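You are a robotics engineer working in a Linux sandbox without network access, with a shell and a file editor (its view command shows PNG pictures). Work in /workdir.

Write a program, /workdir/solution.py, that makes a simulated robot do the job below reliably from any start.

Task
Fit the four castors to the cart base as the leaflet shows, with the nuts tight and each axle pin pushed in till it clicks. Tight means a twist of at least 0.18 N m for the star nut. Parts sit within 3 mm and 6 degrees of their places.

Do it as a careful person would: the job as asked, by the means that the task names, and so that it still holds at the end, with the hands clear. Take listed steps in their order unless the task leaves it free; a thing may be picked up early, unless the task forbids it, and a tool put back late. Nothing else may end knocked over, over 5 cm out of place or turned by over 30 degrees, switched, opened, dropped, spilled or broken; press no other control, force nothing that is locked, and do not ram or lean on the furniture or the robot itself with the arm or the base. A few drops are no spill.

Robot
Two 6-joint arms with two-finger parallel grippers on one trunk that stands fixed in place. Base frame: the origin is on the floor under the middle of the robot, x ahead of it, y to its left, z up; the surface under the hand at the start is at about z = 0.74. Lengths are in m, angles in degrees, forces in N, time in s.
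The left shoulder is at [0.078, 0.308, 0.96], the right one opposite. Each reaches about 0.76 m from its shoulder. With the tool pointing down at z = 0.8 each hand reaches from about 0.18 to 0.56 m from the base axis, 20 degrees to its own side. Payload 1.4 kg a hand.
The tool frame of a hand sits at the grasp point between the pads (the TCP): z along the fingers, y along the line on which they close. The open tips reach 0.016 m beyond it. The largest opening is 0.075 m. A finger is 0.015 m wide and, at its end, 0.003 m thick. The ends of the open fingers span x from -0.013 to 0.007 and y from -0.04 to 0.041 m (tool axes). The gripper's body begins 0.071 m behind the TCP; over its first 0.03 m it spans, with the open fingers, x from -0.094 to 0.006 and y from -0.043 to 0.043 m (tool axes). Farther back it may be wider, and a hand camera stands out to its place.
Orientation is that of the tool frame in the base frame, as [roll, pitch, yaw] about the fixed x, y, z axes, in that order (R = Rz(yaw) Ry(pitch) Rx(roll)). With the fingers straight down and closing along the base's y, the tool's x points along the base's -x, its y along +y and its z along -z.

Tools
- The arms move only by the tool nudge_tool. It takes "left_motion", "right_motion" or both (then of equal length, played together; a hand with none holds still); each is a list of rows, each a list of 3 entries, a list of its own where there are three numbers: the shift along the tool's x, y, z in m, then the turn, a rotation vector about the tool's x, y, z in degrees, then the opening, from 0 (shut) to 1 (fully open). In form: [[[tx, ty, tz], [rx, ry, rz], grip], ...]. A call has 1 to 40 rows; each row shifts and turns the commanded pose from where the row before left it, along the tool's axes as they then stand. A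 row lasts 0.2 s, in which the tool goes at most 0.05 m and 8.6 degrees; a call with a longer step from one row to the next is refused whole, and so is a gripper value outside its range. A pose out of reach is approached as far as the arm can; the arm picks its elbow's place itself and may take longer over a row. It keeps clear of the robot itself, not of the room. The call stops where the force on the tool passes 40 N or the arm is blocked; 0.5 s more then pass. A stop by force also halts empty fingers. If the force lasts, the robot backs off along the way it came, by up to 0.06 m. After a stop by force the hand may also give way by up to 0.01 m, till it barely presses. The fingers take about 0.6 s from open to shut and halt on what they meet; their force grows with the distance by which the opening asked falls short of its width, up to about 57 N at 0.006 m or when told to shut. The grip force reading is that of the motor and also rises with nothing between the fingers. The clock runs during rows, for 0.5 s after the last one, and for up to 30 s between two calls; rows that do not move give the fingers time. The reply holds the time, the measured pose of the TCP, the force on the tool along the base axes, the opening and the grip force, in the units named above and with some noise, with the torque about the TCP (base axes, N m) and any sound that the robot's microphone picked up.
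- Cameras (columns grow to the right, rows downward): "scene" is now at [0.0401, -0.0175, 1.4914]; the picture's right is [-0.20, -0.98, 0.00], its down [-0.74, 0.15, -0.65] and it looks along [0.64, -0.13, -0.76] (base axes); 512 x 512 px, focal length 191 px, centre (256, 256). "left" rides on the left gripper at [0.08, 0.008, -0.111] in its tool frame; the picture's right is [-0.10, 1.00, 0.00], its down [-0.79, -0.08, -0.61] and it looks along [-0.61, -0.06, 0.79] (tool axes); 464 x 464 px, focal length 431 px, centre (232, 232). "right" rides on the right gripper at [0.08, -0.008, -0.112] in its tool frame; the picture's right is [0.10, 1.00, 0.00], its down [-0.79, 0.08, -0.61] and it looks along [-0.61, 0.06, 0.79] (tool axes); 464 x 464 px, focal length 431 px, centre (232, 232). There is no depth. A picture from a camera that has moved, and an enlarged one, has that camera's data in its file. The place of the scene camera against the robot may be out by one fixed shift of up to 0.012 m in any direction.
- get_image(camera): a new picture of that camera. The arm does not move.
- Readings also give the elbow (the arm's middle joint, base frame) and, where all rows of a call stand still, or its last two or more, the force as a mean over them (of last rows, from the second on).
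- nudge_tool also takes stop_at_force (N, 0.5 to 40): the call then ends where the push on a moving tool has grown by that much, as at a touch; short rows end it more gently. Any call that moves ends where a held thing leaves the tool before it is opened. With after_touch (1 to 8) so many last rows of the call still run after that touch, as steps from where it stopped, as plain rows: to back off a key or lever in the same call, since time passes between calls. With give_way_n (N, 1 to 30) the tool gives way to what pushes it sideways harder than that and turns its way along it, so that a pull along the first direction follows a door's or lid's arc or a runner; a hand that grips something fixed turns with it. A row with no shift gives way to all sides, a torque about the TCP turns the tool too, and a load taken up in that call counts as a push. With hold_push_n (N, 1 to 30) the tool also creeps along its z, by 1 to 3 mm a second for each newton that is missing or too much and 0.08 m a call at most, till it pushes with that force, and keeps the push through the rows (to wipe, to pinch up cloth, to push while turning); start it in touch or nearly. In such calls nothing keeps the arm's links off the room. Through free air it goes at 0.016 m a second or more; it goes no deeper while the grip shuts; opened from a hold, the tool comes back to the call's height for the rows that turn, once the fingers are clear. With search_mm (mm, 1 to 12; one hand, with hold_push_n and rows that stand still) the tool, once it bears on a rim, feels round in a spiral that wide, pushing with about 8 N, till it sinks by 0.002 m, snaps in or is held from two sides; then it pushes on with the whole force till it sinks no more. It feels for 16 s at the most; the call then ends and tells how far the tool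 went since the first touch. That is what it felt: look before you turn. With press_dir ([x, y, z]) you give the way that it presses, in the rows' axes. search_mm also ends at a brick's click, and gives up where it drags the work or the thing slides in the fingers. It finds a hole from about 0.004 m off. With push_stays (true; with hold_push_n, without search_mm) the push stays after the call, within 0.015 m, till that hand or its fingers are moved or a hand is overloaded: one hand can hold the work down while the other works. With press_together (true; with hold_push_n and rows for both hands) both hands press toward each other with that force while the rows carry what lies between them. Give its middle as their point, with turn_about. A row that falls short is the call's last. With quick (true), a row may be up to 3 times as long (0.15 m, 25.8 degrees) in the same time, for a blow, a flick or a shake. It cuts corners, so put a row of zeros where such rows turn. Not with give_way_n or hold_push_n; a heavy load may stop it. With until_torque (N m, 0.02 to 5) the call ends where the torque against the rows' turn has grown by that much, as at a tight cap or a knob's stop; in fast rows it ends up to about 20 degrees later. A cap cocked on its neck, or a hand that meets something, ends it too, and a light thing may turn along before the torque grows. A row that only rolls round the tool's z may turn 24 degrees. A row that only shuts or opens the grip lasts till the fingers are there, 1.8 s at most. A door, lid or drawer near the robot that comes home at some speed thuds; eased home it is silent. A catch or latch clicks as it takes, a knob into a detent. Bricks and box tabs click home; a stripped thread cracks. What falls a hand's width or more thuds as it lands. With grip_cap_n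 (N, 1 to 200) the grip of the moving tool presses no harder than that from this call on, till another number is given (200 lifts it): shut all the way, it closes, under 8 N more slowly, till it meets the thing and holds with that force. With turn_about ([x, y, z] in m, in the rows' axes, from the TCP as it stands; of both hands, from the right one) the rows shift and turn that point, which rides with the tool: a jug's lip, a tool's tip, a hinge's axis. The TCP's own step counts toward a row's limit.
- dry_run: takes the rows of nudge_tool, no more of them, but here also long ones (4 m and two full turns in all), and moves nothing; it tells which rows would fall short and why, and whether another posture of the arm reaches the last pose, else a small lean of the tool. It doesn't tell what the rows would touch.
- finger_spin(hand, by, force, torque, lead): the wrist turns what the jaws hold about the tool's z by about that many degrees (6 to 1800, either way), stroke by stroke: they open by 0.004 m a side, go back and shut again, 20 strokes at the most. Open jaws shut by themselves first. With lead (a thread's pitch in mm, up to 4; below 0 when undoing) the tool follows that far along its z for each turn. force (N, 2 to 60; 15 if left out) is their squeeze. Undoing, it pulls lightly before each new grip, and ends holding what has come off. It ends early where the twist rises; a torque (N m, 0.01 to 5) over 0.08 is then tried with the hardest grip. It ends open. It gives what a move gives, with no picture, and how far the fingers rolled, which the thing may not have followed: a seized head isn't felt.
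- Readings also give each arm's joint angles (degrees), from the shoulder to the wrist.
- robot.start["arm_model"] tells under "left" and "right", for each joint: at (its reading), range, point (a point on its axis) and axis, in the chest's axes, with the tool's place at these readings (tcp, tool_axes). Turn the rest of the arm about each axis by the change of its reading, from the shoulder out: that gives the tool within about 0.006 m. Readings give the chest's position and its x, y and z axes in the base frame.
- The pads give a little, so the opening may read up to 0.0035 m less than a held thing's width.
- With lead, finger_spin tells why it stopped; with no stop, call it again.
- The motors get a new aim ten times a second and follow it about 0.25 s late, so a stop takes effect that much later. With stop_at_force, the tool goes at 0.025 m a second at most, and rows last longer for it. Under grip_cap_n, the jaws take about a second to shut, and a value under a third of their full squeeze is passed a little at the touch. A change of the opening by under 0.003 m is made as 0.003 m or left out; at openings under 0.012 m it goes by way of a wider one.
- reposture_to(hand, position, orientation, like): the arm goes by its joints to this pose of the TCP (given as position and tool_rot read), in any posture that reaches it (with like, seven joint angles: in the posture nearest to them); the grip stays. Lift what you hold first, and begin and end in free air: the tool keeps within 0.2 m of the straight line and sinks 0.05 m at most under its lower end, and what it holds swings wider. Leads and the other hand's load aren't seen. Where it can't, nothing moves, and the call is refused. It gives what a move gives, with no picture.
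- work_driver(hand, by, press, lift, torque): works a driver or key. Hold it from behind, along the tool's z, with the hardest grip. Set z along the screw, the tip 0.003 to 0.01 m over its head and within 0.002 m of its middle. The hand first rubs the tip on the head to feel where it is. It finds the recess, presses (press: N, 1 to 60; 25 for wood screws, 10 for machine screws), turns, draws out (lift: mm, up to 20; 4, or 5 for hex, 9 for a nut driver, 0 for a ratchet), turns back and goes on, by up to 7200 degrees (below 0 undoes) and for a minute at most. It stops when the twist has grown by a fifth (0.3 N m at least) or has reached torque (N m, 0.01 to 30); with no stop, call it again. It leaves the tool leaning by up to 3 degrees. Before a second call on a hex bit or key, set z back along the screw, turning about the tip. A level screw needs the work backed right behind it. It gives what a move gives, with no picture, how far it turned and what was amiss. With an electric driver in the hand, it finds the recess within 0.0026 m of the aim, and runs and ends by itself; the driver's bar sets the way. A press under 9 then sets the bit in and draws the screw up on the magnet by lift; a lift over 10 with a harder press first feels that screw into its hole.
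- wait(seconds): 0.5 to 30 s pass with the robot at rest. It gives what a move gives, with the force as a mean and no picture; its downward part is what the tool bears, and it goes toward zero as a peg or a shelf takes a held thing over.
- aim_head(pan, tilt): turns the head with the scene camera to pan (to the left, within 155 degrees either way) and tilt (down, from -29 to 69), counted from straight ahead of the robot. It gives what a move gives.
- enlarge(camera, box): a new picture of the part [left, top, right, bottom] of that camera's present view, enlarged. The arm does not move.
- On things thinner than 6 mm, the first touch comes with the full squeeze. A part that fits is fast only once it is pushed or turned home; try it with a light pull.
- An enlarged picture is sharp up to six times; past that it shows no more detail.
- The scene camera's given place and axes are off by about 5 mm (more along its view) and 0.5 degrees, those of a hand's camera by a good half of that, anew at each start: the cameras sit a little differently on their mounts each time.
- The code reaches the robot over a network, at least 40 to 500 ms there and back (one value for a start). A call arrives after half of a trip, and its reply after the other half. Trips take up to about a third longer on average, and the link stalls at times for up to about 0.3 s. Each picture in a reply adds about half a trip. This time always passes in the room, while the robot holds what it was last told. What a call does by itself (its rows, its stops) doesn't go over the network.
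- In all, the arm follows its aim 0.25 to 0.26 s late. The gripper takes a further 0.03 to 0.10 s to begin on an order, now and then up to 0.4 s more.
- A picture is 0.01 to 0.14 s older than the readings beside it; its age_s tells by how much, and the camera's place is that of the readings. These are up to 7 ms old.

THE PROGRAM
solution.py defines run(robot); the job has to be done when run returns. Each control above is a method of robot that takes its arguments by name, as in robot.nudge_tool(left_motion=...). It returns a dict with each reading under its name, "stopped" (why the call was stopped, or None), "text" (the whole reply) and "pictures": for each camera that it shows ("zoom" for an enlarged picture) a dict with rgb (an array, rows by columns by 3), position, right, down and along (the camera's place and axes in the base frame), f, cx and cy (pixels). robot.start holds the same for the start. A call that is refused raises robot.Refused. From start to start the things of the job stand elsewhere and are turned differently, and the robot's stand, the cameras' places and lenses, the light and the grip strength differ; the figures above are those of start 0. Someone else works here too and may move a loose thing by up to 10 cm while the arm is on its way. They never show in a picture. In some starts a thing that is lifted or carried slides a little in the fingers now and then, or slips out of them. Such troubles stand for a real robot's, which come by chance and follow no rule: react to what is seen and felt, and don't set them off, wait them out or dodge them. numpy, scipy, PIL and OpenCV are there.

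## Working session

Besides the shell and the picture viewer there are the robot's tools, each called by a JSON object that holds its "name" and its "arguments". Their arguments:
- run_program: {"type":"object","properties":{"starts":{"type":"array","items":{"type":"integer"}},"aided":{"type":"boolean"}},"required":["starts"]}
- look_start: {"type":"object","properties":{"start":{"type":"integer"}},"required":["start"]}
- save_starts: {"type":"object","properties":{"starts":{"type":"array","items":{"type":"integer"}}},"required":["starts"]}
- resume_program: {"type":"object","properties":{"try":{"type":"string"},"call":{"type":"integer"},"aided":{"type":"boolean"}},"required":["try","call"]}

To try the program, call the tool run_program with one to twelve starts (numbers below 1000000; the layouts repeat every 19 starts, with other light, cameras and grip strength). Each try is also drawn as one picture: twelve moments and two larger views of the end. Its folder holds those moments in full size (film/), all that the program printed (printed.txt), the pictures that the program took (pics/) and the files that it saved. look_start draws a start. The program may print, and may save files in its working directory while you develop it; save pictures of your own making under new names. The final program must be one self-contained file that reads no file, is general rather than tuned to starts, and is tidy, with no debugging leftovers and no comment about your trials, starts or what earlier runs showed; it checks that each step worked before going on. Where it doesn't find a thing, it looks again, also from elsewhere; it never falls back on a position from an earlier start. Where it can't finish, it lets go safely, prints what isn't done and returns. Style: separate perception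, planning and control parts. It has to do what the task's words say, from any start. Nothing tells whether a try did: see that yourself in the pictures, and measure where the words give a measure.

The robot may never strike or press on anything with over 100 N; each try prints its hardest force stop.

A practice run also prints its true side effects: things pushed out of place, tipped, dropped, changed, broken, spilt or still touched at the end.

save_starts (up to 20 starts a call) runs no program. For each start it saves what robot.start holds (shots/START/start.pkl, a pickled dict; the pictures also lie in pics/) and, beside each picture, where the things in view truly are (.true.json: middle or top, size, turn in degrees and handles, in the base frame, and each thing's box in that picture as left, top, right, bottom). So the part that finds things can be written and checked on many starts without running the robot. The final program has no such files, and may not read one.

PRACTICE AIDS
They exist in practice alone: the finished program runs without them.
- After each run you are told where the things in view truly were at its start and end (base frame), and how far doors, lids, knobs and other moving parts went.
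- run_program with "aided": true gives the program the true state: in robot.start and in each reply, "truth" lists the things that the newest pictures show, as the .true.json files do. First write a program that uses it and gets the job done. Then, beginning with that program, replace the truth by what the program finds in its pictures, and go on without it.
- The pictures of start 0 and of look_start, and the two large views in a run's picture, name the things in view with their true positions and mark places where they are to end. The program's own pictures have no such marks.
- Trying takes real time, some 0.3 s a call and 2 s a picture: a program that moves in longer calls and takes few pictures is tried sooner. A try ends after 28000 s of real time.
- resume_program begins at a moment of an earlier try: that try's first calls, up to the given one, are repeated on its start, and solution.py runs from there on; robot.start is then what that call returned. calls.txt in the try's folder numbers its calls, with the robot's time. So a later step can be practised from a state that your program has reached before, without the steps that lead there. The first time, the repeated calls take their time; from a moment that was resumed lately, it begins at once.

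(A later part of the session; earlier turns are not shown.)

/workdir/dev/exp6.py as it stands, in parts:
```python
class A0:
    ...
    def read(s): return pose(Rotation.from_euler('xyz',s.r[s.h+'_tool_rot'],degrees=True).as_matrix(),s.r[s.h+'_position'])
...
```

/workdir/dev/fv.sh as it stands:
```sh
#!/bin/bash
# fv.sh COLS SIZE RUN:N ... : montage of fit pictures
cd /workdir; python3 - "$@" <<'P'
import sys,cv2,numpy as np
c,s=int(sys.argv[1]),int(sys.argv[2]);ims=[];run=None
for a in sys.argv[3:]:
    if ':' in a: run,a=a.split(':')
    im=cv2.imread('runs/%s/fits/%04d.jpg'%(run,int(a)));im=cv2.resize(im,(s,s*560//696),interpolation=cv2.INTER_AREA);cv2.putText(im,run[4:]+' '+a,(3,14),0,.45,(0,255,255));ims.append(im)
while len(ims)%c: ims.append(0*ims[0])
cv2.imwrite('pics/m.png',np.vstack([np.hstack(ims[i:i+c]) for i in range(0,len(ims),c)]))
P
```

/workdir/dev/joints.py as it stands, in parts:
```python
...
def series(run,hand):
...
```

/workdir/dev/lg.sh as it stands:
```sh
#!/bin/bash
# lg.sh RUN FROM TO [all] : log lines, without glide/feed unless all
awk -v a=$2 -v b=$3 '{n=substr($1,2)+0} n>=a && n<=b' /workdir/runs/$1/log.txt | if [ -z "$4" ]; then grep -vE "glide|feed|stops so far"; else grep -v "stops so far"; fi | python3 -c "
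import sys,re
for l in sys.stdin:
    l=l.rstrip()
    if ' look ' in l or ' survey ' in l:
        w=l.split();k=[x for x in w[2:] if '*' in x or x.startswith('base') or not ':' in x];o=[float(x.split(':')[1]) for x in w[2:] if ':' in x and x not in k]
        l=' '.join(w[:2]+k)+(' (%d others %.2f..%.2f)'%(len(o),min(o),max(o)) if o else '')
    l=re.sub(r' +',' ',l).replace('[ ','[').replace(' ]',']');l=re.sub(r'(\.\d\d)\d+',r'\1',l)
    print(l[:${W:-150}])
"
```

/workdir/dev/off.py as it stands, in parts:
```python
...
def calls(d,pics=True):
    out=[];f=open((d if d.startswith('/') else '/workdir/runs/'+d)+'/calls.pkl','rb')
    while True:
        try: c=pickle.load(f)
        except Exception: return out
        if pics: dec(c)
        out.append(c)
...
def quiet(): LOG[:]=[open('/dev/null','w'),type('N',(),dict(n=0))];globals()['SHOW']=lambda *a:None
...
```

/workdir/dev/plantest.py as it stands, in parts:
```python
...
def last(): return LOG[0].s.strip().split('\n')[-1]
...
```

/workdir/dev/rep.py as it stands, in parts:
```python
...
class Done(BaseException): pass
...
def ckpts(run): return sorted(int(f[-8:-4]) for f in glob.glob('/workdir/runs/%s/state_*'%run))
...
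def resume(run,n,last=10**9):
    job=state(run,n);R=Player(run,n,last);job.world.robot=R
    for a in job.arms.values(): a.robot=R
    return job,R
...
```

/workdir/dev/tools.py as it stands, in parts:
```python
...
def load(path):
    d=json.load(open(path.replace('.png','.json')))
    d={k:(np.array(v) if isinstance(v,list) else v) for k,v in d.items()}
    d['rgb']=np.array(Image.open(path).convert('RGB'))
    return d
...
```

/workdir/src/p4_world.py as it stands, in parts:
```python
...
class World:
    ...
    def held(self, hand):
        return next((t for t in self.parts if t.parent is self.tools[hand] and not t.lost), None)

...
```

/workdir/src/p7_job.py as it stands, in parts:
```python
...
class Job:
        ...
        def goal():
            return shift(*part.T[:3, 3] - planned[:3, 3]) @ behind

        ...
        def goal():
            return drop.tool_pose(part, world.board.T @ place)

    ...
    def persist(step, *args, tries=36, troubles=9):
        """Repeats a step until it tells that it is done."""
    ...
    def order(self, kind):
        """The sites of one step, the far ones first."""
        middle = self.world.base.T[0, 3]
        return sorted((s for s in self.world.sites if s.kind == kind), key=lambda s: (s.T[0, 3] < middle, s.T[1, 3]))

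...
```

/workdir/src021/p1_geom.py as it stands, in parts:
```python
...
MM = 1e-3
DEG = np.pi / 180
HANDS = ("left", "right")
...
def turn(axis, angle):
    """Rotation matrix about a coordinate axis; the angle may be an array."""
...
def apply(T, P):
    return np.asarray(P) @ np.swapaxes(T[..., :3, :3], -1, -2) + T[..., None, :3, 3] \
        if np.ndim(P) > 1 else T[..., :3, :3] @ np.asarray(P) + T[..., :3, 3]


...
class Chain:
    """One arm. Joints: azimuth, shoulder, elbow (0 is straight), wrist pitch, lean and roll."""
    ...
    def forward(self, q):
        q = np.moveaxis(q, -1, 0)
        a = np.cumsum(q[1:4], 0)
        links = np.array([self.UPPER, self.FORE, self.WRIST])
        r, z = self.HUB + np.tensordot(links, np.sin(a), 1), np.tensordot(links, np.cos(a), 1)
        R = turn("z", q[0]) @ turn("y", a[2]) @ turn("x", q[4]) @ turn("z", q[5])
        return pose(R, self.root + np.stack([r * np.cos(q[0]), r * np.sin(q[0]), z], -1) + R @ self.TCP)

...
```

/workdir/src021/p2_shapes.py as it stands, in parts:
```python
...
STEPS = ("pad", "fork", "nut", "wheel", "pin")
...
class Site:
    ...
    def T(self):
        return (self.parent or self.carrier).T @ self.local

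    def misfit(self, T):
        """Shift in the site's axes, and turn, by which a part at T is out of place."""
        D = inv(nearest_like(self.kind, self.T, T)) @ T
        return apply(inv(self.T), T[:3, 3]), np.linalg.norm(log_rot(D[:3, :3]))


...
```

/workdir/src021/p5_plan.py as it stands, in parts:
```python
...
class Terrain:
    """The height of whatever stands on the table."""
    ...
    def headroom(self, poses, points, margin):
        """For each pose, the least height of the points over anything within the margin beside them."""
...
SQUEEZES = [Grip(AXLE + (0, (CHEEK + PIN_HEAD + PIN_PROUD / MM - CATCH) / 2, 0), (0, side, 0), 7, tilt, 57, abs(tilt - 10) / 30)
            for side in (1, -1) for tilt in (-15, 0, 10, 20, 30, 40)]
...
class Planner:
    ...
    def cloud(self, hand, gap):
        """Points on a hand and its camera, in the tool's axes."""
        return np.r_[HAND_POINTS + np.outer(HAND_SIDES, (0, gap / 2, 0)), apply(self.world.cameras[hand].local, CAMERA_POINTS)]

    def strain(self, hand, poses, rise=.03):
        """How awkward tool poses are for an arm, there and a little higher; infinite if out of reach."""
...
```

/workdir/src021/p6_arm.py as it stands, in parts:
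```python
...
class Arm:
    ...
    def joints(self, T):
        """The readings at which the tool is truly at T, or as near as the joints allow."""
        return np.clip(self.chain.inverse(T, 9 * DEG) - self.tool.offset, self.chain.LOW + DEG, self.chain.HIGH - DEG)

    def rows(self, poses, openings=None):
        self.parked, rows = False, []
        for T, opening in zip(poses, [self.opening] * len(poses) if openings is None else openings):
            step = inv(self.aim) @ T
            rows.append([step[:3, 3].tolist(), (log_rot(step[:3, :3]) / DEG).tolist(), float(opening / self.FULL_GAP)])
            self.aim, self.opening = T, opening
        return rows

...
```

View /workdir/pics/m.png

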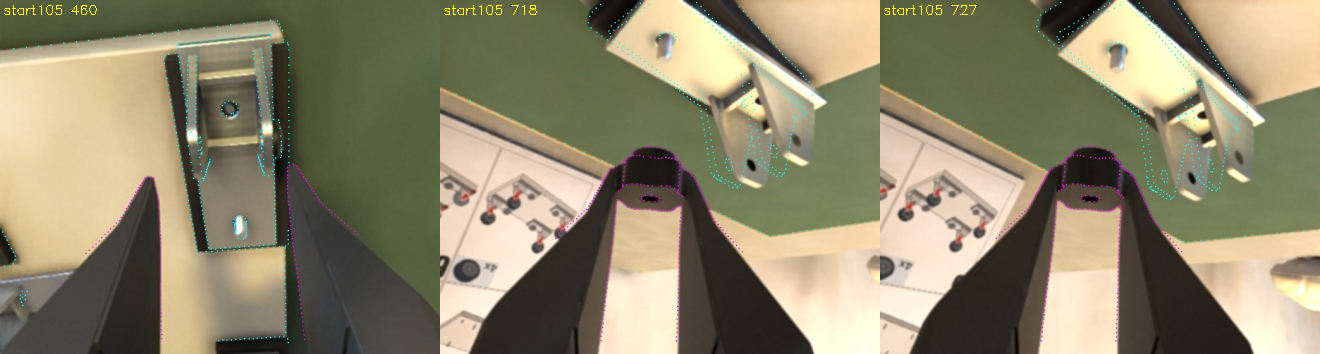

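```bash
cd /workdir; cat > /tmp/a.py <<'E'
exec(open('/workdir/dev/off.py').read())
for run in sys.argv[1:]:
    C=calls(run,False);last={}
    print(run)
    L=[l for l in open('runs/%s/log.txt'%run) if '=====' in l]
    n0=[int(l.split(']')[0][1:]) for l in L if 'fork' in l][0]
    base=None
    for n,c in enumerate(C):
        tr=c[2].get('truth') if isinstance(c[2],dict) else None
        if not tr or n<n0: continue
        b=[t for t in tr if t['name']=='cart base']
        if b: base=b[0]
        if base is None: continue
        R=turn('z',base['yaw']*DEG if 'yaw' in base else base['turn']*DEG)
        for t in tr:
            if t['name']!='castor fork': continue
            d=(np.array(t['centre'])-base['centre'])*1e3
            if abs(abs(d[0])-78)<25 and abs(abs(d[1])-102)<25 and d[2]<45:
                k=(int(np.sign(d[0])),int(np.sign(d[1])));v=np.r_[d[2],t.get('yaw',t.get('turn'))-base.get('yaw',base.get('turn')),t['tilt']]
                if k not in last or np.abs(v-last[k][1]).max()>1.2:
                    print('  ',k,'prev seen',last.get(k,(0,))[0],'now',n,d,v[1:]);last[k]=n,v
                else: last[k]=n,last[k][1]
E
python3 - <<'E'
import pickle
f=open('/workdir/runs/021_start105/calls.pkl','rb');c=pickle.load(f);print(c[2]['truth'][0])
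E
python3 /tmp/a.py 021_start105 021_start101 021_start103
```

```text
{'name': 'cart base', 'centre': [0.545, 0.07, 0.773], 'size': [0.304, 0.204, 0.049], 'yaw': -90.0, 'tilt': 0, 'foot_top_z': [0.749, 0.798]}
021_start105
   (1, -1) prev seen 0 now 397 [  78. -102.   44.] [180.  90.]
   (1, -1) prev seen 405 now 406 [  76. -103.   42.] [180.  91.]
   (1, -1) prev seen 408 now 409 [  78. -102.   44.] [180.  91.]
   (1, -1) prev seen 410 now 411 [  78. -102.   37.] [180.  91.]
   (1, -1) prev seen 411 now 412 [  77. -102.   34.] [180.  91.]
   (1, -1) prev seen 412 now 413 [  77. -102.   32.] [180.  91.]
   (1, 1) prev seen 0 now 449 [ 79. 101.  44.] [ 0. 90.]
   (1, 1) prev seen 449 now 450 [ 79. 102.  40.] [ 0. 90.]
   (1, 1) prev seen 451 now 452 [ 79. 102.  35.] [ 0. 90.]
   (1, 1) prev seen 453 now 454 [ 79. 102.  32.] [ 0. 90.]
   (1, 1) prev seen 494 now 495 [ 71. 101.  35.] [ 7. 99.]
   (-1, -1) prev seen 0 now 507 [ -79. -100.   43.] [181.  90.]
   (-1, -1) prev seen 507 now 508 [ -79. -101.   41.] [181.  90.]
   (-1, -1) prev seen 508 now 509 [ -79. -101.   39.] [181.  90.]
   (-1, -1) prev seen 509 now 510 [ -80. -100.   35.] [180.  90.]
   (-1, -1) prev seen 510 now 511 [ -79. -100.   33.] [180.  90.]
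   (-1, 1) prev seen 0 now 543 [-77. 103.  43.] [ 0. 90.]
   (-1, 1) prev seen 543 now 544 [-77. 103.  40.] [ 0. 90.]
   (-1, 1) prev seen 544 now 545 [-77. 103.  37.] [ 0. 90.]
   (-1, 1) prev seen 545 now 546 [-77. 103.  33.] [ 0. 90.]
   (1, 1) prev seen 660 now 661 [ 71. 100.  34.] [ 9. 99.]
021_start101
   (1, -1) prev seen 0 now 348 [  78. -102.   44.] [180.  90.]
   (1, -1) prev seen 348 now 349 [  78. -102.   40.] [180.  90.]
   (1, -1) prev seen 350 now 351 [  78. -102.   38.] [180.  90.]
   (1, -1) prev seen 353 now 354 [  78. -101.   36.] [181.  90.]
   (1, -1) prev seen 354 now 355 [  79. -101.   34.] [181.  90.]
   (1, -1) prev seen 355 now 356 [  78. -101.   36.] [181.  91.]
   (1, -1) prev seen 357 now 358 [  78. -102.   33.] [181.  91.]
   (1, 1) prev seen 0 now 392 [ 78. 104.  45.] [ 1. 90.]
   (1, 1) prev seen 392 now 393 [ 77. 104.  40.] [ 1. 90.]
   (1, 1) prev seen 397 now 398 [ 76. 104.  43.] [ 1. 90.]
   (1, 1) prev seen 399 now 404 [ 77. 104.  41.] [ 1. 90.]
   (1, 1) prev seen 405 now 406 [ 77. 104.  38.] [ 0. 90.]
   (1, 1) prev seen 406 now 407 [ 77. 104.  34.] [ 0. 90.]
   (1, 1) prev seen 410 now 411 [ 76. 104.  32.] [ 0. 90.]
   (-1, -1) prev seen 0 now 471 [ -77. -102.   45.] [180.  90.]
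   (-1, -1) prev seen 471 now 472 [ -77. -102.   42.] [180.  90.]
   (-1, -1) prev seen 472 now 473 [ -78. -102.   40.] [180.  90.]
   (-1, -1) prev seen 473 now 474 [ -78. -102.   37.] [180.  90.]
   (-1, -1) prev seen 474 now 475 [ -77. -102.   35.] [180.  90.]
   (-1, -1) prev seen 475 now 476 [ -77. -102.   32.] [180.  90.]
   (1, 1) prev seen 497 now 498 [ 66. 101.  34.] [15. 97.]
   (-1, 1) prev seen 0 now 511 [-79. 101.  44.] [ 1. 90.]
   (-1, 1) prev seen 511 now 512 [-79. 101.  42.] [ 1. 90.]
   (-1, 1) prev seen 513 now 514 [-80. 102.  39.] [ 1. 90.]
   (-1, 1) prev seen 514 now 515 [-80. 102.  37.] [ 0. 90.]
   (-1, 1) prev seen 515 now 516 [-80. 102.  34.] [ 0. 90.]
   (-1, 1) prev seen 516 now 517 [-80. 102.  32.] [ 0. 90.]
   (1, 1) prev seen 692 now 693 [ 65. 101.  34.] [17. 96.]
   (1, 1) prev seen 763 now 764 [ 62. 100.  32.] [24. 90.]
   (1, 1) prev seen 773 now 774 [ 61. 100.  32.] [26. 90.]
   (1, 1) prev seen 790 now 791 [60. 99. 32.] [28. 90.]
   (1, 1) prev seen 805 now 806 [60. 99. 32.] [30. 90.]
   (1, 1) prev seen 819 now 820 [58. 97. 32.] [32. 90.]
   (1, 1) prev seen 828 now 829 [58. 96. 32.] [36. 90.]
   (1, 1) prev seen 832 now 833 [57. 95. 32.] [38. 90.]
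021_start103
   (1, -1) prev seen 0 now 354 [  81. -100.   45.] [180.  90.]
   (1, -1) prev seen 359 now 360 [  81. -101.   43.] [180.  90.]
   (1, -1) prev seen 360 now 361 [  81. -101.   41.] [180.  90.]
   (1, -1) prev seen 361 now 362 [  81. -101.   39.] [180.  90.]
   (1, -1) prev seen 362 now 363 [  81. -101.   36.] [180.  90.]
   (1, -1) prev seen 363 now 364 [  81. -101.   34.] [180.  90.]
   (1, -1) prev seen 365 now 366 [  81. -101.   32.] [180.  90.]
   (1, 1) prev seen 0 now 398 [ 76. 104.  45.] [ 0. 90.]
   (1, 1) prev seen 400 now 401 [ 76. 104.  42.] [ 0. 90.]
   (1, 1) prev seen 401 now 402 [ 75. 104.  39.] [ 0. 90.]
   (1, 1) prev seen 402 now 403 [ 76. 104.  36.] [ 0. 90.]
   (1, 1) prev seen 403 now 404 [ 76. 103.  33.] [ 0. 90.]
   (1, 1) prev seen 425 now 426 [ 64. 103.  34.] [15. 98.]
   (-1, -1) prev seen 0 now 442 [ -77. -103.   42.] [180.  90.]
   (-1, -1) prev seen 442 now 443 [ -77. -103.   39.] [180.  90.]
   (-1, -1) prev seen 443 now 444 [ -77. -103.   37.] [180.  90.]
   (-1, -1) prev seen 445 now 446 [ -77. -103.   35.] [180.  90.]
   (-1, -1) prev seen 447 now 448 [ -76. -103.   32.] [180.  90.]
   (-1, -1) prev seen 449 now 450 [ -76. -104.   38.] [180.  90.]
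   (-1, -1) prev seen 453 now 454 [ -76. -103.   32.] [180.  90.]
   (-1, 1) prev seen 0 now 488 [-80. 101.  43.] [ 0. 90.]
   (-1, 1) prev seen 488 now 489 [-79. 100.  40.] [ 0. 90.]
   (-1, 1) prev seen 489 now 490 [-81. 101.  35.] [ 0. 90.]
   (-1, 1) prev seen 490 now 491 [-80. 101.  32.] [ 0. 90.]
   (1, 1) prev seen 668 now 669 [58. 99. 32.] [29. 90.]
```

```bash
cd /workdir; cat > /tmp/a.py <<'E'
exec(open('/workdir/dev/off.py').read());exec(open('/workdir/dev/rep.py').read())
run,n=sys.argv[1],int(sys.argv[2])
k=max(c for c in ckpts(run) if c<n)
job,R=resume(run,k,n+1);quiet()
w0=Planner.way
def way(self,hand,goal,gap,clear=.018):
    P=w0(self,hand,goal,gap,clear)
    if R.n>=n-2:
        W=self.world;held=W.held(hand);t=Terrain(W)
        print('call',R.n,hand,held and held.kind,'start',W.tools[hand].T[:3,3],'goal',goal[:3,3])
        hp=t.headroom(P,self.cloud(hand,gap),.012);ph=t.headroom(P,apply(held.local,held.shape.rows[::2,:3]),.012) if held else hp
        for p,a,b in list(zip(P,hp,ph))[::2]: print('  ',p[:3,3]*1e3,'%.0f %.0f'%(a*1e3,b*1e3),'tilt %.0f'%(np.arccos(-p[2,2])/DEG))
    return P
Planner.way=way
try:
    for kind in STEPS:
        for s in job.order(kind):
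            if not s.done: job.persist(job.advance,s)
except Done: pass
C=R.C
for i in (n-1,n): print(i,C[i][0],{k:len(v) for k,v in C[i][1].items() if 'motion' in k},C[i][2]['time'],C[i][2]['left_position'],C[i][2]['left_finger_gap'])
E
python3 /tmp/a.py 021_start105 495
```

```text
call 494 left fork start [0.61 0.33 0.82] goal [ 0.35 -0.08  0.88]
   [613.71 331.41 824.13] 55 30 tilt 19
   [607.77 300.85 836.76] 68 43 tilt 18
   [600.24 271.47 853.93] 86 60 tilt 17
   [591.31 243.33 870.7 ] 103 50 tilt 16
   [581.16 216.47 886.89] 120 18 tilt 15
   [569.99 190.91 887.22] 120 18 tilt 14
   [557.95 166.62 887.65] 88 18 tilt 13
   [545.21 143.56 888.2 ] 45 18 tilt 13
   [531.9  121.66 881.76] 48 18 tilt 12
   [518.15 100.85 867.28] 52 27 tilt 12
   [504.03  81.03 860.45] 45 18 tilt 11
   [489.63  62.08 857.05] 53 25 tilt 11
   [474.98  43.91 860.04] 68 40 tilt 11
   [460.09  26.41 863.03] 71 35 tilt 11
   [444.96   9.47 867.1 ] 75 19 tilt 12
   [429.55  -7.   874.21] 82 18 tilt 12
   [413.82 -23.07 874.97] 82 18 tilt 13
   [397.68 -38.8  876.  ] 78 18 tilt 13
   [381.06 -54.23 878.  ] 80 38 tilt 14
   [363.86 -69.39 880.99] 80 41 tilt 15
   [345.98 -84.24 883.98] 81 47 tilt 16Traceback (most recent call last):
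  File "/tmp/a.py", line 21, in <module>
    for i in (n-1,n): print(i,C[i][0],{k:len(v) for k,v in C[i][1].items() if 'motion' in k},C[i][2]['time'],C[i][2]['left_position'],C[i][2]['left_finger_gap'])
                                                                                             ~~~~~~~^^^^^^^^
KeyError: 'time'
```

```bash
cd /workdir; cat dev/joints.py | head -40; cat src/p1_geom.py | sed -n 60,143p
```

```text
"""import after off.py: series(run,hand) -> n, aim q, read q, rows, gap"""
def series(run,hand):
    C=calls(run,False);ch=Chain(C[0][2],hand);aim=readT(C[0][2],hand);out=[]
    for n,(name,kw,r,_) in enumerate(C):
        if name!='nudge_tool': continue
        rows=kw.get(hand+'_motion')
        if not rows: continue
        for t,w,g in rows: aim=aim@pose(exp_rot(np.array(w)*DEG),t)
        T=readT(r,hand);st=bool(r['stopped'] or 'now the measured' in r['text'] or 'out of reach' in r['text'])
        if st: aim=T
        out.append((n,ch.inverse(aim)/DEG,ch.inverse(T)/DEG,len(rows),r[hand+'_finger_gap'],st))
    return out
def scatter(x,y,c,xl,yl,w=210,h=190):
    im=np.full((h,w,3),255,np.uint8);px=lambda v:int((np.clip(v,-xl,xl)/xl*.48+.5)*w);py=lambda v:int((.5-np.clip(v,-yl,yl)/yl*.48)*h)
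    for g in np.arange(-yl,yl+.01,.5): im[py(g)]=200 if abs(g)>.01 else 100
    im[:,px(0)]=100;im[:,0]=0;im[0]=0
    cols=cv2.applyColorMap((255*(c-c.min())/(np.ptp(c)+1e-9)).astype(np.uint8)[None],cv2.COLORMAP_JET)[0]
    for a,b,k in zip(x,y,cols): cv2.circle(im,(px(a),py(b)),1,tuple(int(v) for v in k),-1)
    return im
    return pose(exp_rot(d[3:]) @ T[:3, :3], T[:3, 3] + d[:3])


def difference(A, B):
    """The d for which moved(B, d) is A."""
    return np.r_[A[:3, 3] - B[:3, 3], log_rot(A[:3, :3] @ B[:3, :3].T)]


def line(start, end):
    """Eight even steps from one pose to another."""
    return np.array([moved(start, s * difference(end, start)) for s in np.linspace(.125, 1, 8)])


def wrap(angle, period=2 * np.pi):
    return (angle + period / 2) % period - period / 2


def heading(v):
    return np.arctan2(v[..., 1], v[..., 0])


def hanging(yaw=0., tilt=0., lean=0.):
    """Tool axes with the fingers down, tilted away from the camera's side and leant sideways."""
    return turn("z", yaw) @ turn("y", np.pi - tilt) @ turn("x", lean)


# ---------------------------------------------------------------- kinematics

class Chain:
    """One arm. Joints: azimuth, shoulder, elbow (0 is straight), wrist pitch, lean and roll."""
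    HUB, UPPER, FORE, WRIST = .02, .264, .25225, .074
    TCP = np.array([.044, 0, .1663])
    LOW = np.array([-100, -80, 0, -74.2, -88, -118]) * DEG
    HIGH = np.array([100, 110, 161, 101.8, 88, 118]) * DEG

    def __init__(self, start, hand):
        points = np.array(start["arm_model"][hand]["point"]) + np.round(start["chest position"], 3)
        self.root = np.array([points[0, 0], points[0, 1], points[1, 2]])

    def forward(self, q):
        q = np.moveaxis(q, -1, 0)
        a = np.cumsum(q[1:4], 0)
        links = np.array([self.UPPER, self.FORE, self.WRIST])
        r, z = self.HUB + np.tensordot(links, np.sin(a), 1), np.tensordot(links, np.cos(a), 1)
        R = turn("z", q[0]) @ turn("y", a[2]) @ turn("x", q[4]) @ turn("z", q[5])
        return pose(R, self.root + np.stack([r * np.cos(q[0]), r * np.sin(q[0]), z], -1) + R @ self.TCP)

    def inverse(self, T, least_bend=0.):
        """Joint angles for a pose. Where the arm falls short, the elbow keeps a least bend or is negative by as much."""
        R = T[..., :3, :3]
        W = T[..., :3, 3] - R @ self.TCP - self.root
        azimuth = heading(W)
        M = turn("z", -azimuth) @ R
        pitch = np.arctan2(M[..., 0, 2], M[..., 2, 2]) % (2 * np.pi)
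        r = np.hypot(W[..., 0], W[..., 1]) - self.HUB - self.WRIST * np.sin(pitch)
        z = W[..., 2] - self.WRIST * np.cos(pitch)
        c = (r * r + z * z - self.UPPER ** 2 - self.FORE ** 2) / (2 * self.UPPER * self.FORE)
        elbow = np.arccos(np.clip(c, -1, np.cos(least_bend)))
        shoulder = np.arctan2(r, z) - np.arctan2(self.FORE * np.sin(elbow), self.UPPER + self.FORE * np.cos(elbow))
        return np.stack([azimuth, shoulder, elbow - np.maximum(c - 1, 0) * (not least_bend), pitch - shoulder - elbow,
                         np.arcsin(np.clip(-M[..., 1, 2], -1, 1)), np.arctan2(M[..., 1, 0], M[..., 1, 1])], -1)

    def jacobian(self, q):
        T = self.forward(np.r_[q[None], q + 1e-6 * np.eye(6)])
        return np.array([difference(t, T[0]) for t in T[1:]]).T / 1e-6

    def slack(self, q):
        """Distance to the nearest joint limit; the elbow counts as straight well before it is."""
        room = np.minimum(q - self.LOW, self.HIGH - q)
        room[..., 2] -= 14 * DEG
        return room.min(-1)

    def between(self, A, B, s):
        """Poses on the way from A to B: the wrist swings round the root, the height changes evenly."""
        ends = []
        for T in (A, B):
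            q = self.inverse(T)
            W = T[:3, 3] - T[:3, :3] @ self.TCP - self.root
            ends.append([q[0], q[1:4].sum(), q[4], q[5], np.hypot(*W[:2]), T[2, 3]])
        azimuth, pitch, lean, roll, r, z = (np.outer(1 - s, ends[0]) + np.outer(s, ends[1])).T
        R = turn("z", azimuth) @ turn("y", pitch) @ turn("x", lean) @ turn("z", roll)
        p = self.root + np.stack([r * np.cos(azimuth), r * np.sin(azimuth), z], -1) + R @ self.TCP
        p[:, 2] = z
        return pose(R, p)
```

```bash
cd /workdir; cat > /tmp/a.py <<'E'
exec(open('/workdir/dev/off.py').read());exec(open('/workdir/dev/joints.py').read())
rows=[]
for s in (100,101,102,103,105,106,107,108,109):
  run='021_start%d'%s
  C0=pickle.load(open('runs/%s/calls.pkl'%run,'rb'))
  for hand in HANDS:
    ch=Chain(C0[2],hand);S=series(run,hand)
    for a,b in zip(S,S[1:]):
        A0,A1,R1=ch.forward(a[1]*DEG),ch.forward(b[1]*DEG),ch.forward(b[2]*DEG)
        if A1[2,3]-A0[2,3]>.025 and np.linalg.norm((A1-A0)[:2,3])<.04 and not b[5]:
            rows.append((s,np.linalg.norm(R1[:2,3]-ch.root[:2]),(R1-A1)[2,3]*1e3,(R1[2,3]-ch.forward(a[2]*DEG)[2,3])*1e3))
rows=np.array(rows)
for lo,hi in((0,.3),(.3,.4),(.4,.5),(.5,.6),(.6,.8)):
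    m=(rows[:,1]>lo)&(rows[:,1]<=hi);print(lo,hi,m.sum(),np.percentile(rows[m,2],[0,5,50,95]))
for s in np.unique(rows[:,0]): m=(rows[:,0]==s)&(rows[:,1]>.45);print(s,np.median(rows[m,2]).round(1),end='; ')
E
python3 /tmp/a.py
```

```text
0 0.3 3 [-7.61 -7.4  -5.54 -3.49]
0.3 0.4 140 [-33.77 -10.06  -5.55  -3.56]
0.4 0.5 304 [-28.58 -14.11  -9.    -5.06]
0.5 0.6 117 [-25.75 -17.75 -10.91   2.07]
0.6 0.8 18 [-23.04 -21.51 -16.15   1.58]
100.0 -10.8; 101.0 -8.9; 102.0 -12.3; 103.0 -10.4; 105.0 -10.4; 106.0 -8.9; 107.0 -10.3; 108.0 -10.5; 109.0 -8.5; 
```

```bash
cd /workdir; cat > /tmp/a.py <<'E'
exec(open('/workdir/dev/off.py').read());exec(open('/workdir/dev/rep.py').read())
for run,n in (('021_start100',1602),('021_start100',2233),('021_start101',1813)):
  k=max(c for c in ckpts(run) if c<n)
  job,R=resume(run,k,n+1);quiet()
  def sq(site):
    P=job.planner;W=job.world;fork=site.parent;t=Terrain(W)
    print(run,R.n,site.corner,'pin',site.misfit(site.part.T)[0]/MM,site.misfit(site.part.T)[1]/DEG,'fork',fork.T[:3,3])
    for hand in HANDS:
        poses=fork.T@np.array([g.T for g in SQUEEZES])
        print(hand,P.strain(hand,poses));print('   ',t.headroom(poses,P.cloud(hand,SQUEEZES[0].opening),1.5*MM)/MM)
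    raise Done()
  job.squeeze=sq
  try:
    for s in job.order('pin'):
        if not s.done and (k<2000 and not s.part or k>2000 and s.corner==(-1,1)): job.persist(job.advance,s)
  except Done: pass
E
python3 /tmp/a.py; grep -E "=====|gate pin|entered pin|placed pin|squeezed" runs/021_start100/log.txt | tail -42 | cut -c1-130
```

```text
021_start100 1602 (1, 1) pin [-17.54   0.6    0.28] 1.8835190557830896 fork [0.5  0.09 0.78]
left [0.07 0.31 1.35  inf  inf  inf  inf 0.12 0.02 0.12 0.32 0.63]
    [-5.13 -6.27 -7.4  -6.27 -5.13 -3.99 -3.28 -3.99 -4.44 -3.8  -2.13 -1.74]
right [ inf  inf  inf  inf  inf 1.51  inf  inf  inf  inf  inf  inf]
    [-5.13 -6.27 -7.4  -6.27 -5.13 -3.99 -3.28 -3.99 -4.44 -3.8  -2.13 -1.74]
021_start100 2233 (-1, 1) pin [-16.72  -0.25   2.07] 1.364970614297498 fork [0.35 0.09 0.78]
left [0.95  inf  inf  inf  inf  inf 0.1  0.01 0.01 0.09 0.27 0.56]
    [-14.18 -14.47 -13.74 -13.88 -14.03 -14.32 -14.62 -14.77 -13.55 -14.76 -14.62 -14.47]
right [ inf  inf 0.43 0.09 0.2  0.35  inf  inf  inf  inf  inf  inf]
    [-14.18 -14.47 -13.74 -13.88 -14.03 -14.32 -14.62 -14.77 -13.55 -14.76 -14.62 -14.47]
[1681] gate pin aim -1.2 [-29.63   1.16  -1.58] 0.1 true-belief [127.1  -1.9   1.6]
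[1692] entered pin left 10.6 [-20.64  -0.42   1.18] 1.7 true-belief [136.2  -3.4  -0.9]
[1705] gate pin aim 1.2 [-30.3   -0.05   1.32] 0.3 true-belief [126.5  -3.1  -1.3]
[1716] entered pin left 10.6 [-20.59  -0.63   2.27] 1.7 true-belief [136.3  -3.5  -2. ]
[1729] gate pin aim 0.0 [-29.24   0.92  -0.3 ] 0.4 true-belief [127.6  -2.    0.4]
[1738] entered pin left 17.1 [-27.14  -0.59   2.98] 1.2 true-belief [129.7  -3.5  -2.8]
[1751] gate pin aim -2.4 [-30.46  -1.89  -1.95] 0.3 true-belief [126.4  -4.8   2. ]
[1760] entered pin left 18.0 [-27.99  -0.9   -0.27] 1.5 true-belief [128.9  -3.9   0.5]
[1773] gate pin aim 2.4 [-29.42   0.37   2.74] 0.2 true-belief [127.4  -2.6  -2.7]
[1785] entered pin left 7.2 [-17.23  -0.09   3.06] 1.6 true-belief [139.7  -3.   -2.8]
[1826] gate pin aim 0.0 [-29.15   0.3    0.31] 0.3 true-belief [127.7  -2.7  -0.2]
[1838] entered pin left 7.0 [-16.96  -0.1    1.95] 1.4 true-belief [139.   -3.   -1.7]
[1841] placed pin 0.7999460446212354 [-15.63   0.07   0.72] 1.0
[1852] squeezed gap 44.8 True
[1854] ===== pin (-1, 1) [0.33 0.11]
[1879] gate pin aim 0.0 [-29.82   0.37   0.22] 0.2 true-belief [ 197.8 -258.6   -0.3]
[1890] entered pin left 9.3 [-19.27  -0.46   0.48] 1.3 true-belief [ 188.3 -257.8   -0.4]
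[1903] gate pin aim -1.2 [-29.73  -0.15  -0.36] 0.2 true-belief [ 198.8 -257.9    0.2]
[1914] entered pin left 9.3 [-19.26  -0.16  -0.42] 1.2 true-belief [ 187.3 -258.1    0.4]
[1927] gate pin aim 1.2 [-29.36   0.67   1.54] 0.2 true-belief [ 197.4 -258.8   -1.7]
[1938] entered pin left 9.6 [-19.57  -0.15  -0.84] 1.3 true-belief [ 187.6 -258.1    0.8]
[1951] gate pin aim 0.0 [-29.73  -1.06  -0.06] 0.1 true-belief [ 197.8 -257.1   -0.1]
[1962] entered pin left 9.7 [-19.68   0.09  -0.91] 1.2 true-belief [ 187.7 -258.3    0.9]
[1975] gate pin aim -2.4 [-29.36   1.37  -0.82] 0.5 true-belief [ 197.4 -259.5    0.6]
[1984] entered pin left 17.2 [-27.18  -0.42  -4.34] 1.1 true-belief [ 195.2 -257.8    4.3]
[1997] gate pin aim 2.4 [-29.99   0.55   3.09] 0.5 true-belief [ 198.  -258.7   -3.3]
[2008] entered pin left 9.4 [-19.36  -0.63   0.4 ] 1.5 true-belief [ 187.3 -257.6   -0.4]
[2049] gate pin aim 0.0 [-29.06   0.2    0.92] 0.5 true-belief [ 197.1 -258.3   -1.2]
[2060] entered pin left 9.8 [-19.83  -0.44   0.27] 1.1 true-belief [ 187.9 -257.7   -0.3]
[2073] gate pin aim -1.2 [-29.09  -0.09  -0.6 ] 0.6 true-belief [ 197.2 -258.     0.4]
[2084] entered pin left 10.1 [-20.09  -0.49  -0.13] 0.9 true-belief [ 188.1 -257.7    0.1]
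[2097] gate pin aim 1.2 [-29.06   0.78   1.58] 0.2 true-belief [ 197.1 -258.9   -1.8]
[2106] entered pin left 18.0 [-28.03  -0.61  -0.97] 0.8 true-belief [ 196.1 -257.5    0.9]
[2119] gate pin aim 0.0 [-29.64   1.03   0.71] 0.2 true-belief [ 197.7 -259.1   -0.9]
[2130] entered pin left 10.4 [-20.4    0.24  -0.73] 1.0 true-belief [ 187.4 -258.3    0.7]
[2143] gate pin aim -2.4 [-29.11   1.37  -1.8 ] 0.5 true-belief [ 196.2 -259.5    1.5]
[2154] entered pin left 10.5 [-20.55  -0.33  -1.18] 1.2 true-belief [ 187.6 -257.8    1.1]
[2167] gate pin aim 2.4 [-29.47   0.47   2.26] 0.2 true-belief [ 196.5 -258.6   -2.5]
[2176] entered pin left 18.3 [-28.29  -0.26   1.04] 1.0 true-belief [ 195.3 -257.9   -1.1]
[2217] gate pin aim 0.0 [-29.21  -0.35  -0.06] 0.4 true-belief [ 196.1 -257.9   -0.2]
[2230] entered pin left 6.8 [-16.8   -0.39   2.15] 1.3 true-belief [ 183.7 -257.9   -2.2]
[2233] placed pin 0.7404848338365307 [-16.72  -0.25   2.07] 1.4
```

```bash
cd /workdir; for s in 100 101 102 103 107 109; do echo "== $s"; grep -E "===== pin|entered pin|gate pin|squeezed" runs/021_start$s/log.txt | awk '/=====/{printf "\n%s %s%s: ",$1,$4,$5} /gate/{a=$5} /entered/{printf "%s(%s) ",$5,a} /squeezed/{printf "SQ %s %s ",$4,$5}'; echo; done
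```

```text
== 100

[1193] (1,-1): 7.5(0.0) 7.0(-1.2) 7.1(1.2) 17.4(0.0) 18.9(-2.4) 6.8(2.4) SQ 44.8 True 
[1392] (1,1): 9.6(0.0) 9.6(-1.2) 9.8(1.2) 7.2(0.0) 18.4(-2.4) 7.1(2.4) 6.5(0.0) 
[1602] (-1,-1): 10.8(0.0) 10.6(-1.2) 10.6(1.2) 17.1(0.0) 18.0(-2.4) 7.2(2.4) 7.0(0.0) SQ 44.8 True 
[1854] (-1,1): 9.3(0.0) 9.3(-1.2) 9.6(1.2) 9.7(0.0) 17.2(-2.4) 9.4(2.4) 9.8(0.0) 10.1(-1.2) 18.0(1.2) 10.4(0.0) 10.5(-2.4) 18.3(2.4) 6.8(0.0) 
== 101

[1519] (1,-1): 17.8(0.0) 2.1(-1.2) SQ 45.2 True 
[1624] (-1,-1): 10.2(0.0) 3.2(-1.2) SQ 45.2 True 
[1729] (-1,1): 18.5(0.0) 18.3(-1.2) 7.0(1.2) 
== 102

[1620] (1,-1): 20.5(0.0) 25.5(-1.2) 21.5(1.2) 20.2(0.0) 4.7(-2.4) SQ 45.3 True 
[1786] (1,1): 8.5(0.0) 8.5(-1.2) 8.6(1.2) 4.7(0.0) SQ 45.3 True 
[1914] (-1,-1): 7.2(0.0) 7.4(-1.2) 7.1(1.2) 14.6(0.0) 16.9(-2.4) 7.0(2.4) SQ 45.0 True 
[2119] (-1,1): 2.3(0.0) SQ 45.3 True 
== 103

[1450] (1,-1): 3.2(0.0) SQ 45.1 True 
== 107

[1272] (1,-1): 7.6(0.0) 7.7(-1.2) 7.4(1.2) 12.6(0.0) 16.2(-2.4) 7.0(2.4) 7.9(0.0) 7.5(-1.2) 7.2(1.2) 14.3(0.0) 16.9(-2.4) 7.4(2.4) 11.5(0.0) 8.3(-1.2) 8.3(1.2) 8.3(0.0) 16.2(-2.4) 8.2(2.4) 
== 109

[1388] (1,-1): 10.0(0.0) 6.9(-1.2) SQ 44.9 True 
[1492] (1,1): 0.8(0.0) SQ 45.4 True 
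[1546] (-1,-1): 17.0(0.0) 17.0(-1.2) 7.4(1.2) 16.8(0.0) 17.1(-2.4) 6.9(2.4) SQ 44.9 True 
[1742] (-1,1): 1.3(0.0) SQ 44.9 True 
```

```bash
cd /workdir; grep -E "gate pin|entered pin" runs/021_start107/log.txt | head -4 | cut -c1-100; W=110 dev/lg.sh 021_start107 1296 1312 a | grep -E "push|drop|held"; W=110 dev/lg.sh 021_start100 1879 1890 a | grep push; grep -E "drop pin|held pin|pick pin" runs/021_start107/log.txt runs/021_start100/log.txt | cut -c9-140 | head -20;  ls runs/021_start107/fits | awk -F. '$1>1290 && $1<1315' | xargs
```

```text
[1324] gate pin aim 0.0 [-28.63  -0.2    0.87] 0.3 true-belief [-0.  -0.5  0.2]
[1335] entered pin left 7.6 [-17.57  -0.56  -0.12] 0.1 true-belief [-1.  -0.8  1.2]
[1348] gate pin aim -1.2 [-29.27   0.2   -0.89] 0.4 true-belief [ 0.1 -1.5 -1. ]
[1360] entered pin left 7.7 [-17.72  -0.61   0.71] 0.8 true-belief [-1.2 -0.8  0.3]
[1312] held pin 0.75 gap 12.2 vs grip [1.78 -0.02 0.92 -0.14 0.87 -0.4]
[1312] drop pin 0.1 0 [0.52 -0.16]
[1880] push 15.8 left 16.5 [0. -1.23 0.05 -0.41 0.09 0.32]
[1881] push 11.8 left 15.1 [0. -1.23 -0.29 -0.31 0.36 0.67]
[1882] push 7.8 left 12.1 [0. -0.77 1.1 -0.32 0.36 0.46]
[1883] push 3.8 left 8.8 [0. -0.55 0.4 -0.14 0.44 0.35]
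[1884] push -0.2 left 8.4 [0. -0.75 0.08 -0.24 0.54 0.61]
[1885] push -4.2 left 8.2 [0. -0.64 0.34 -0.22 0.73 0.71]
[1886] push -8.2 left 7.9 [0. -0.74 0.24 -0.23 0.73 0.81]
[1887] push -12.2 left 7.3 [0. -0.72 0.41 -0.21 0.93 0.82]
[1888] push -16.2 left 7.0 [0. -0.73 0.62 -0.13 0.91 0.86]
_start107/log.txt:[1272] pick pin [ 0.4  -0.33  0.76] (1, -1) start 0.0 total 7.1 right grip 3 10 106
_start107/log.txt:[1285] held pin 0.63 gap 12.5 vs grip [-0.34 -0.05  0.07  0.17 -1.42  0.95]
_start107/log.txt:[1285] drop pin 7.1 199 [ 0.39 -0.38]
_start107/log.txt:[1299] pick pin [ 0.39 -0.38  0.75] (1, -1) start 0.3 total 1.0 right grip 12 20 0
_start107/log.txt:[1312] held pin 0.75 gap 12.2 vs grip [ 1.78 -0.02  0.92 -0.14  0.87 -0.4 ]
_start107/log.txt:[1312] drop pin 0.1 0 [ 0.52 -0.16]
_start107/log.txt:[1456] drop pin 6.9 371 [ 0.52 -0.42]
_start107/log.txt:[1470] pick pin [ 0.52 -0.42  0.75] (1, -1) start 0.2 total 0.9 right grip 12 20 0
_start107/log.txt:[1483] held pin 0.73 gap 12.5 vs grip [-0.16  0.05  0.45 -0.01 -0.01 -0.03]
_start107/log.txt:[1483] drop pin 0.6 0 [ 0.52 -0.15]
_start107/log.txt:[1628] drop pin 6.9 15 [ 0.42 -0.02]
_start107/log.txt:[1639] pick pin [ 0.42 -0.03  0.78] (1, -1) start 0.2 total 0.9 right grip 12 20 0
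_start107/log.txt:[1652] held pin 0.62 gap 12.5 vs grip [-0.18  0.16 -1.62  0.03  1.41  0.08]
_start107/log.txt:[1652] drop pin 0.5 0 [ 0.52 -0.15]
_start107/log.txt:[1798] drop pin 6.9 15 [ 0.42 -0.02]
_start100/log.txt:[1193] pick pin [ 0.41 -0.34  0.76] (1, -1) start 0.0 total 7.2 right grip 3 10 271
_start100/log.txt:[1206] held pin 0.65 gap 12.6 vs grip [-1.12 -0.   -1.01  0.14 -1.75  0.79]
_start100/log.txt:[1206] drop pin 7.2 199 [ 0.4  -0.39]
_start100/log.txt:[1220] pick pin [ 0.4  -0.38  0.75] (1, -1) start 0.3 total 1.1 right grip 12 20 0
_start100/log.txt:[1233] held pin 0.71 gap 12.2 vs grip [ 1.16  0.    0.22 -0.17  0.87 -0.48]
1299.jpg 1301.jpg 1306.jpg 1312.jpg 1314.jpg
```

```bash
cd /workdir; W=110 dev/lg.sh 021_start107 1324 1335 a | grep -E "push"; dev/fv.sh 3 460 021_start107:1324 021_start107:1335 021_start100:1890
```

```text
[1325] push 14.6 left 15.9 [0. -0.71 0.02 0.31 -0.14 0.24]
[1326] push 10.6 left 11.9 [-0. 0.38 -0.07 0.22 -0.24 0.4]
[1327] push 6.6 left 8.6 [-0. 0.4 -0.68 0.22 -0.24 0.4]
[1328] push 2.6 left 8.2 [-0. 0.38 -0.15 0.39 -1.05 0.27]
[1329] push -1.4 left 7.2 [-0. 0.56 -0.45 0.4 -0.96 0.17]
[1330] push -5.4 left 6.9 [-0. 0.55 -0.26 0.49 -1.07 0.11]
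[1331] push -9.4 left 6.7 [-0. 0.14 -0.17 0.49 -0.96 0.11]
[1332] push -13.4 left 6.4 [-0. 0.23 -0.06 0.49 -1.07 0.11]
[1333] push -17.4 left 5.7 [-0. 0.52 -0.27 0.49 -0.97 0.11]
```

View /workdir/pics/m.png

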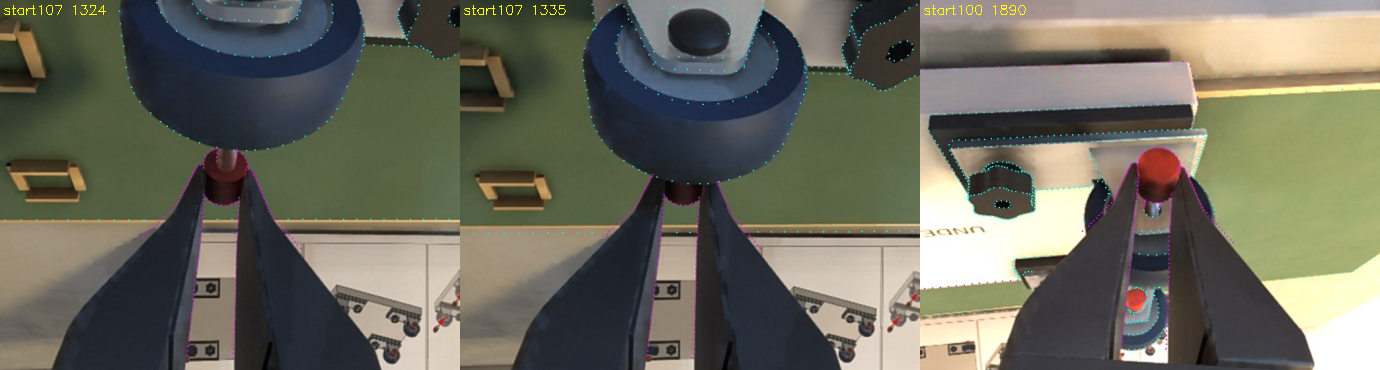

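```bash
cd /workdir; W=150 dev/lg.sh 021_start106 1354 1440 | grep -vE "adopt|hover change" | head -50
```

```text
[1354] look base:0.80 wheel*:0.63 (4 others 0.58..0.76)
[1354] grab wheel [0.45 0.13 0.78] 0.0 ('left', 10, 0.05) [0.66 0. 6.5 0.]
[1356] look wheel*:0.63 (4 others 0.63..0.84)
[1361] look wheel*:0.64 (3 others 0.54..0.69)
[1365] gripped wheel gap 52.8 short -0.1
[1367] look wheel*:0.67 base:0.85 (4 others 0.58..0.84)
[1367] held wheel 0.67 gap 52.8 vs grip [-0.87 0.04 -1.49 88.57 0. -15.7]
[1367] drop wheel inf 0 [0.35 0.11]
[1367] unload 3.4 0 [0.52 0.33 0.76] [88.05 1.95]
[1370] look wheel*:0.76 (1 others 0.76..0.76)
[1381] look wheel*:0.69 (1 others 0.78..0.78)
[1381] grab wheel [0.51 0.33 0.76] 0.0 ('left', 10, 0.05) [0.57 0. 6.5 0.]
[1383] look wheel*:0.70 (1 others 0.80..0.80)
[1388] look wheel*:0.72 (1 others 0.72..0.72)
[1392] gripped wheel gap 52.8 short -0.8
[1394] look wheel*:0.71 (1 others 0.77..0.77)
[1394] held wheel 0.71 gap 52.8 vs grip [-0.88 0.03 -1.46 88.51 -0. -16.06]
[1394] drop wheel inf 0 [0.35 0.11]
[1394] unload 3.4 0 [0.52 0.33 0.76] [88.28 1.72]
[1396] look wheel*:0.73 (1 others 0.74..0.74)
[1404] look wheel*:0.70 (1 others 0.79..0.79)
[1404] grab wheel [0.52 0.33 0.76] 0.0 ('left', 10, 0.05) [0.89 0. 6.5 0.]
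[1406] look wheel*:0.75 (1 others 0.75..0.75)
[1411] look wheel*:0.72
[1415] gripped wheel gap 53.0 short 0.1
[1417] look wheel*:0.75
[1417] held wheel 0.75 gap 53.0 vs grip [-0.36 0.02 -1.12 -88.21 0. 16.13]
[1417] drop wheel inf 0 [0.35 0.11]
[1417] unload 3.4 0 [0.52 0.33 0.76] [88.33 1.67]
[1419] look wheel*:0.74 (1 others 0.74..0.74)
[1426] look wheel*:0.72 (1 others 0.79..0.79)
[1426] grab wheel [0.52 0.33 0.76] 0.0 ('left', 10, 0.05) [1.11 0. 6.5 0.]
[1428] look wheel*:0.75 (1 others 0.74..0.74)
[1433] look wheel*:0.73
[1437] gripped wheel gap 52.8 short 2.0
[1439] look wheel*:0.74
[1439] held wheel 0.74 gap 52.8 vs grip [0.67 0.05 0.3 -87.78 -0. 16.28]
[1439] drop wheel inf 0 [0.35 0.11]
[1439] unload 3.4 0 [0.52 0.33 0.76] [88.34 1.66]
```

```bash
cd /workdir; W=150 dev/lg.sh 021_start108 965 1110 | grep -vE "adopt|hover change" | head -70
```

```text
[965] wrench 0.32 u [0.15 -0.21 0.35 -0.8 0.37 2.61]
[966] wrench 0.34 u [0.13 -0.31 0.52 -1.07 0.43 3.1]
[967] wrench 0.43 u [0.11 -0.31 0.54 -1.08 0.45 3.15]
[968] wrench 0.42 u [0.15 -0.33 0.59 -1.17 0.5 3.47]
[972] look base:0.65 nut*:0.59 (4 others 0.42..0.76)
[972] nut height 0.2 seen [-0.01 -0.06 0.5]
[972] ===== nut (-1, 1) [0.34 0.04]
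[972] pick nut [0.74 -0.35 0.75] (-1, 1) start 2.1 total 9.1 right grip 7 50 0
[974] look
[979] look (1 others 0.08..0.08)
[981] gripped nut gap 42.8 short 24.2
[983] TROUBLE the fingers did not get hold of the nut
[983] pick nut [0.74 -0.35 0.75] (-1, 1) start 2.9 total 9.9 right grip 7 50 0
[985] look nut*:0.00
[985] TROUBLE the nut is no longer where it was
[990] survey base:0.76 lost [] (21 others 0.62..0.85)
[990] pick nut [0.75 -0.35 0.75] (-1, 1) start 3.6 total 10.6 right grip 7 50 0
[992] look (1 others 0.15..0.15)
[997] look (1 others 0.24..0.24)
[999] gripped nut gap 42.8 short 24.7
[1001] TROUBLE the fingers did not get hold of the nut
[1001] pick nut [0.75 -0.35 0.75] (-1, 1) start 4.7 total 11.7 right grip 7 50 0
[1003] look nut*:0.00
[1003] TROUBLE the nut is no longer where it was
[1008] survey base:0.76 lost [] (21 others 0.55..0.85)
[1010] look nut*:0.00 (1 others 0.45..0.45)
[1010] TROUBLE the nut is no longer where it was
[1015] survey base:0.77 lost [] (21 others 0.51..0.85)
[1017] look nut*:0.00 (1 others 0.44..0.44)
[1017] TROUBLE the nut is no longer where it was
[1022] survey base:0.76 lost [] (21 others 0.62..0.85)
[1022] pick nut [0.75 -0.35 0.75] (-1, 1) start 4.9 total 11.9 right grip 7 50 0
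[1024] look nut*:0.00
[1024] TROUBLE the nut is no longer where it was
[1029] survey base:0.77 lost [] (21 others 0.61..0.85)
[1029] pick nut [0.75 -0.35 0.75] (-1, 1) start 4.8 total 11.8 right grip 7 50 0
[1031] look (1 others 0.27..0.27)
[1036] look (1 others 0.64..0.64)
[1040] gripped nut gap 15.2 short -3.7
[1042] TROUBLE the fingers did not get hold of the nut
[1042] pick nut [0.75 -0.35 0.75] (-1, 1) start 6.3 total 13.3 right grip 7 50 0
[1045] look nut*:0.52
[1045] grab nut [0.76 -0.34 0.75] 5.0 ('right', 54, 0.01) [7.2 1. 3. 0.]
[1047] look (1 others 0.56..0.56)
[1052] look (2 others 0.26..0.51)
[1056] gripped nut gap 15.2 short 1.5
[1058] look nut*:0.51
[1058] held nut 0.51 gap 15.2 vs grip [2.85 -7.97 0.87 53.02 -0.91 -72.97]
[1058] drop nut inf 0 [0.34 0.04]
[1058] unload 3.1 0 [0.46 -0.03 0.79] [89.82 36.82 90.18 0.4]
[1061] look nut*:0.53 base:0.75 (7 others 0.52..0.81)
[1077] look base:0.80 nut*:0.60 (7 others 0.56..0.82)
[1077] grab nut [0.47 -0.02 0.79] 0.1 ('right', 10, 0.01) [0.79 0. 6.5 0.]
[1079] look base:0.78 nut*:0.63 (7 others 0.39..0.82)
[1084] look nut*:0.55 (6 others 0.52..0.82)
[1088] gripped nut gap 15.6 short -1.9
[1090] look nut*:0.58 base:0.82 (5 others 0.40..0.83)
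[1090] held nut 0.58 gap 15.6 vs grip [-1.94 -7.86 -1.6 88.21 -1.85 -15.55]
[1090] drop nut inf 0 [0.34 0.04]
[1090] unload 3.1 0 [0.46 -0.03 0.79] [89.76 36.76 90.24 0.34]
[1092] look nut*:0.55 (6 others 0.55..0.84)
[1100] look base:0.79 nut*:0.56 (7 others 0.51..0.83)
[1100] grab nut [0.47 -0.01 0.79] 0.4 ('right', 10, 0.01) [0.57 0. 6.5 0.]
[1102] look base:0.81 nut*:0.56 (7 others 0.42..0.82)
[1107] look nut*:0.44 (6 others 0.48..0.82)
```

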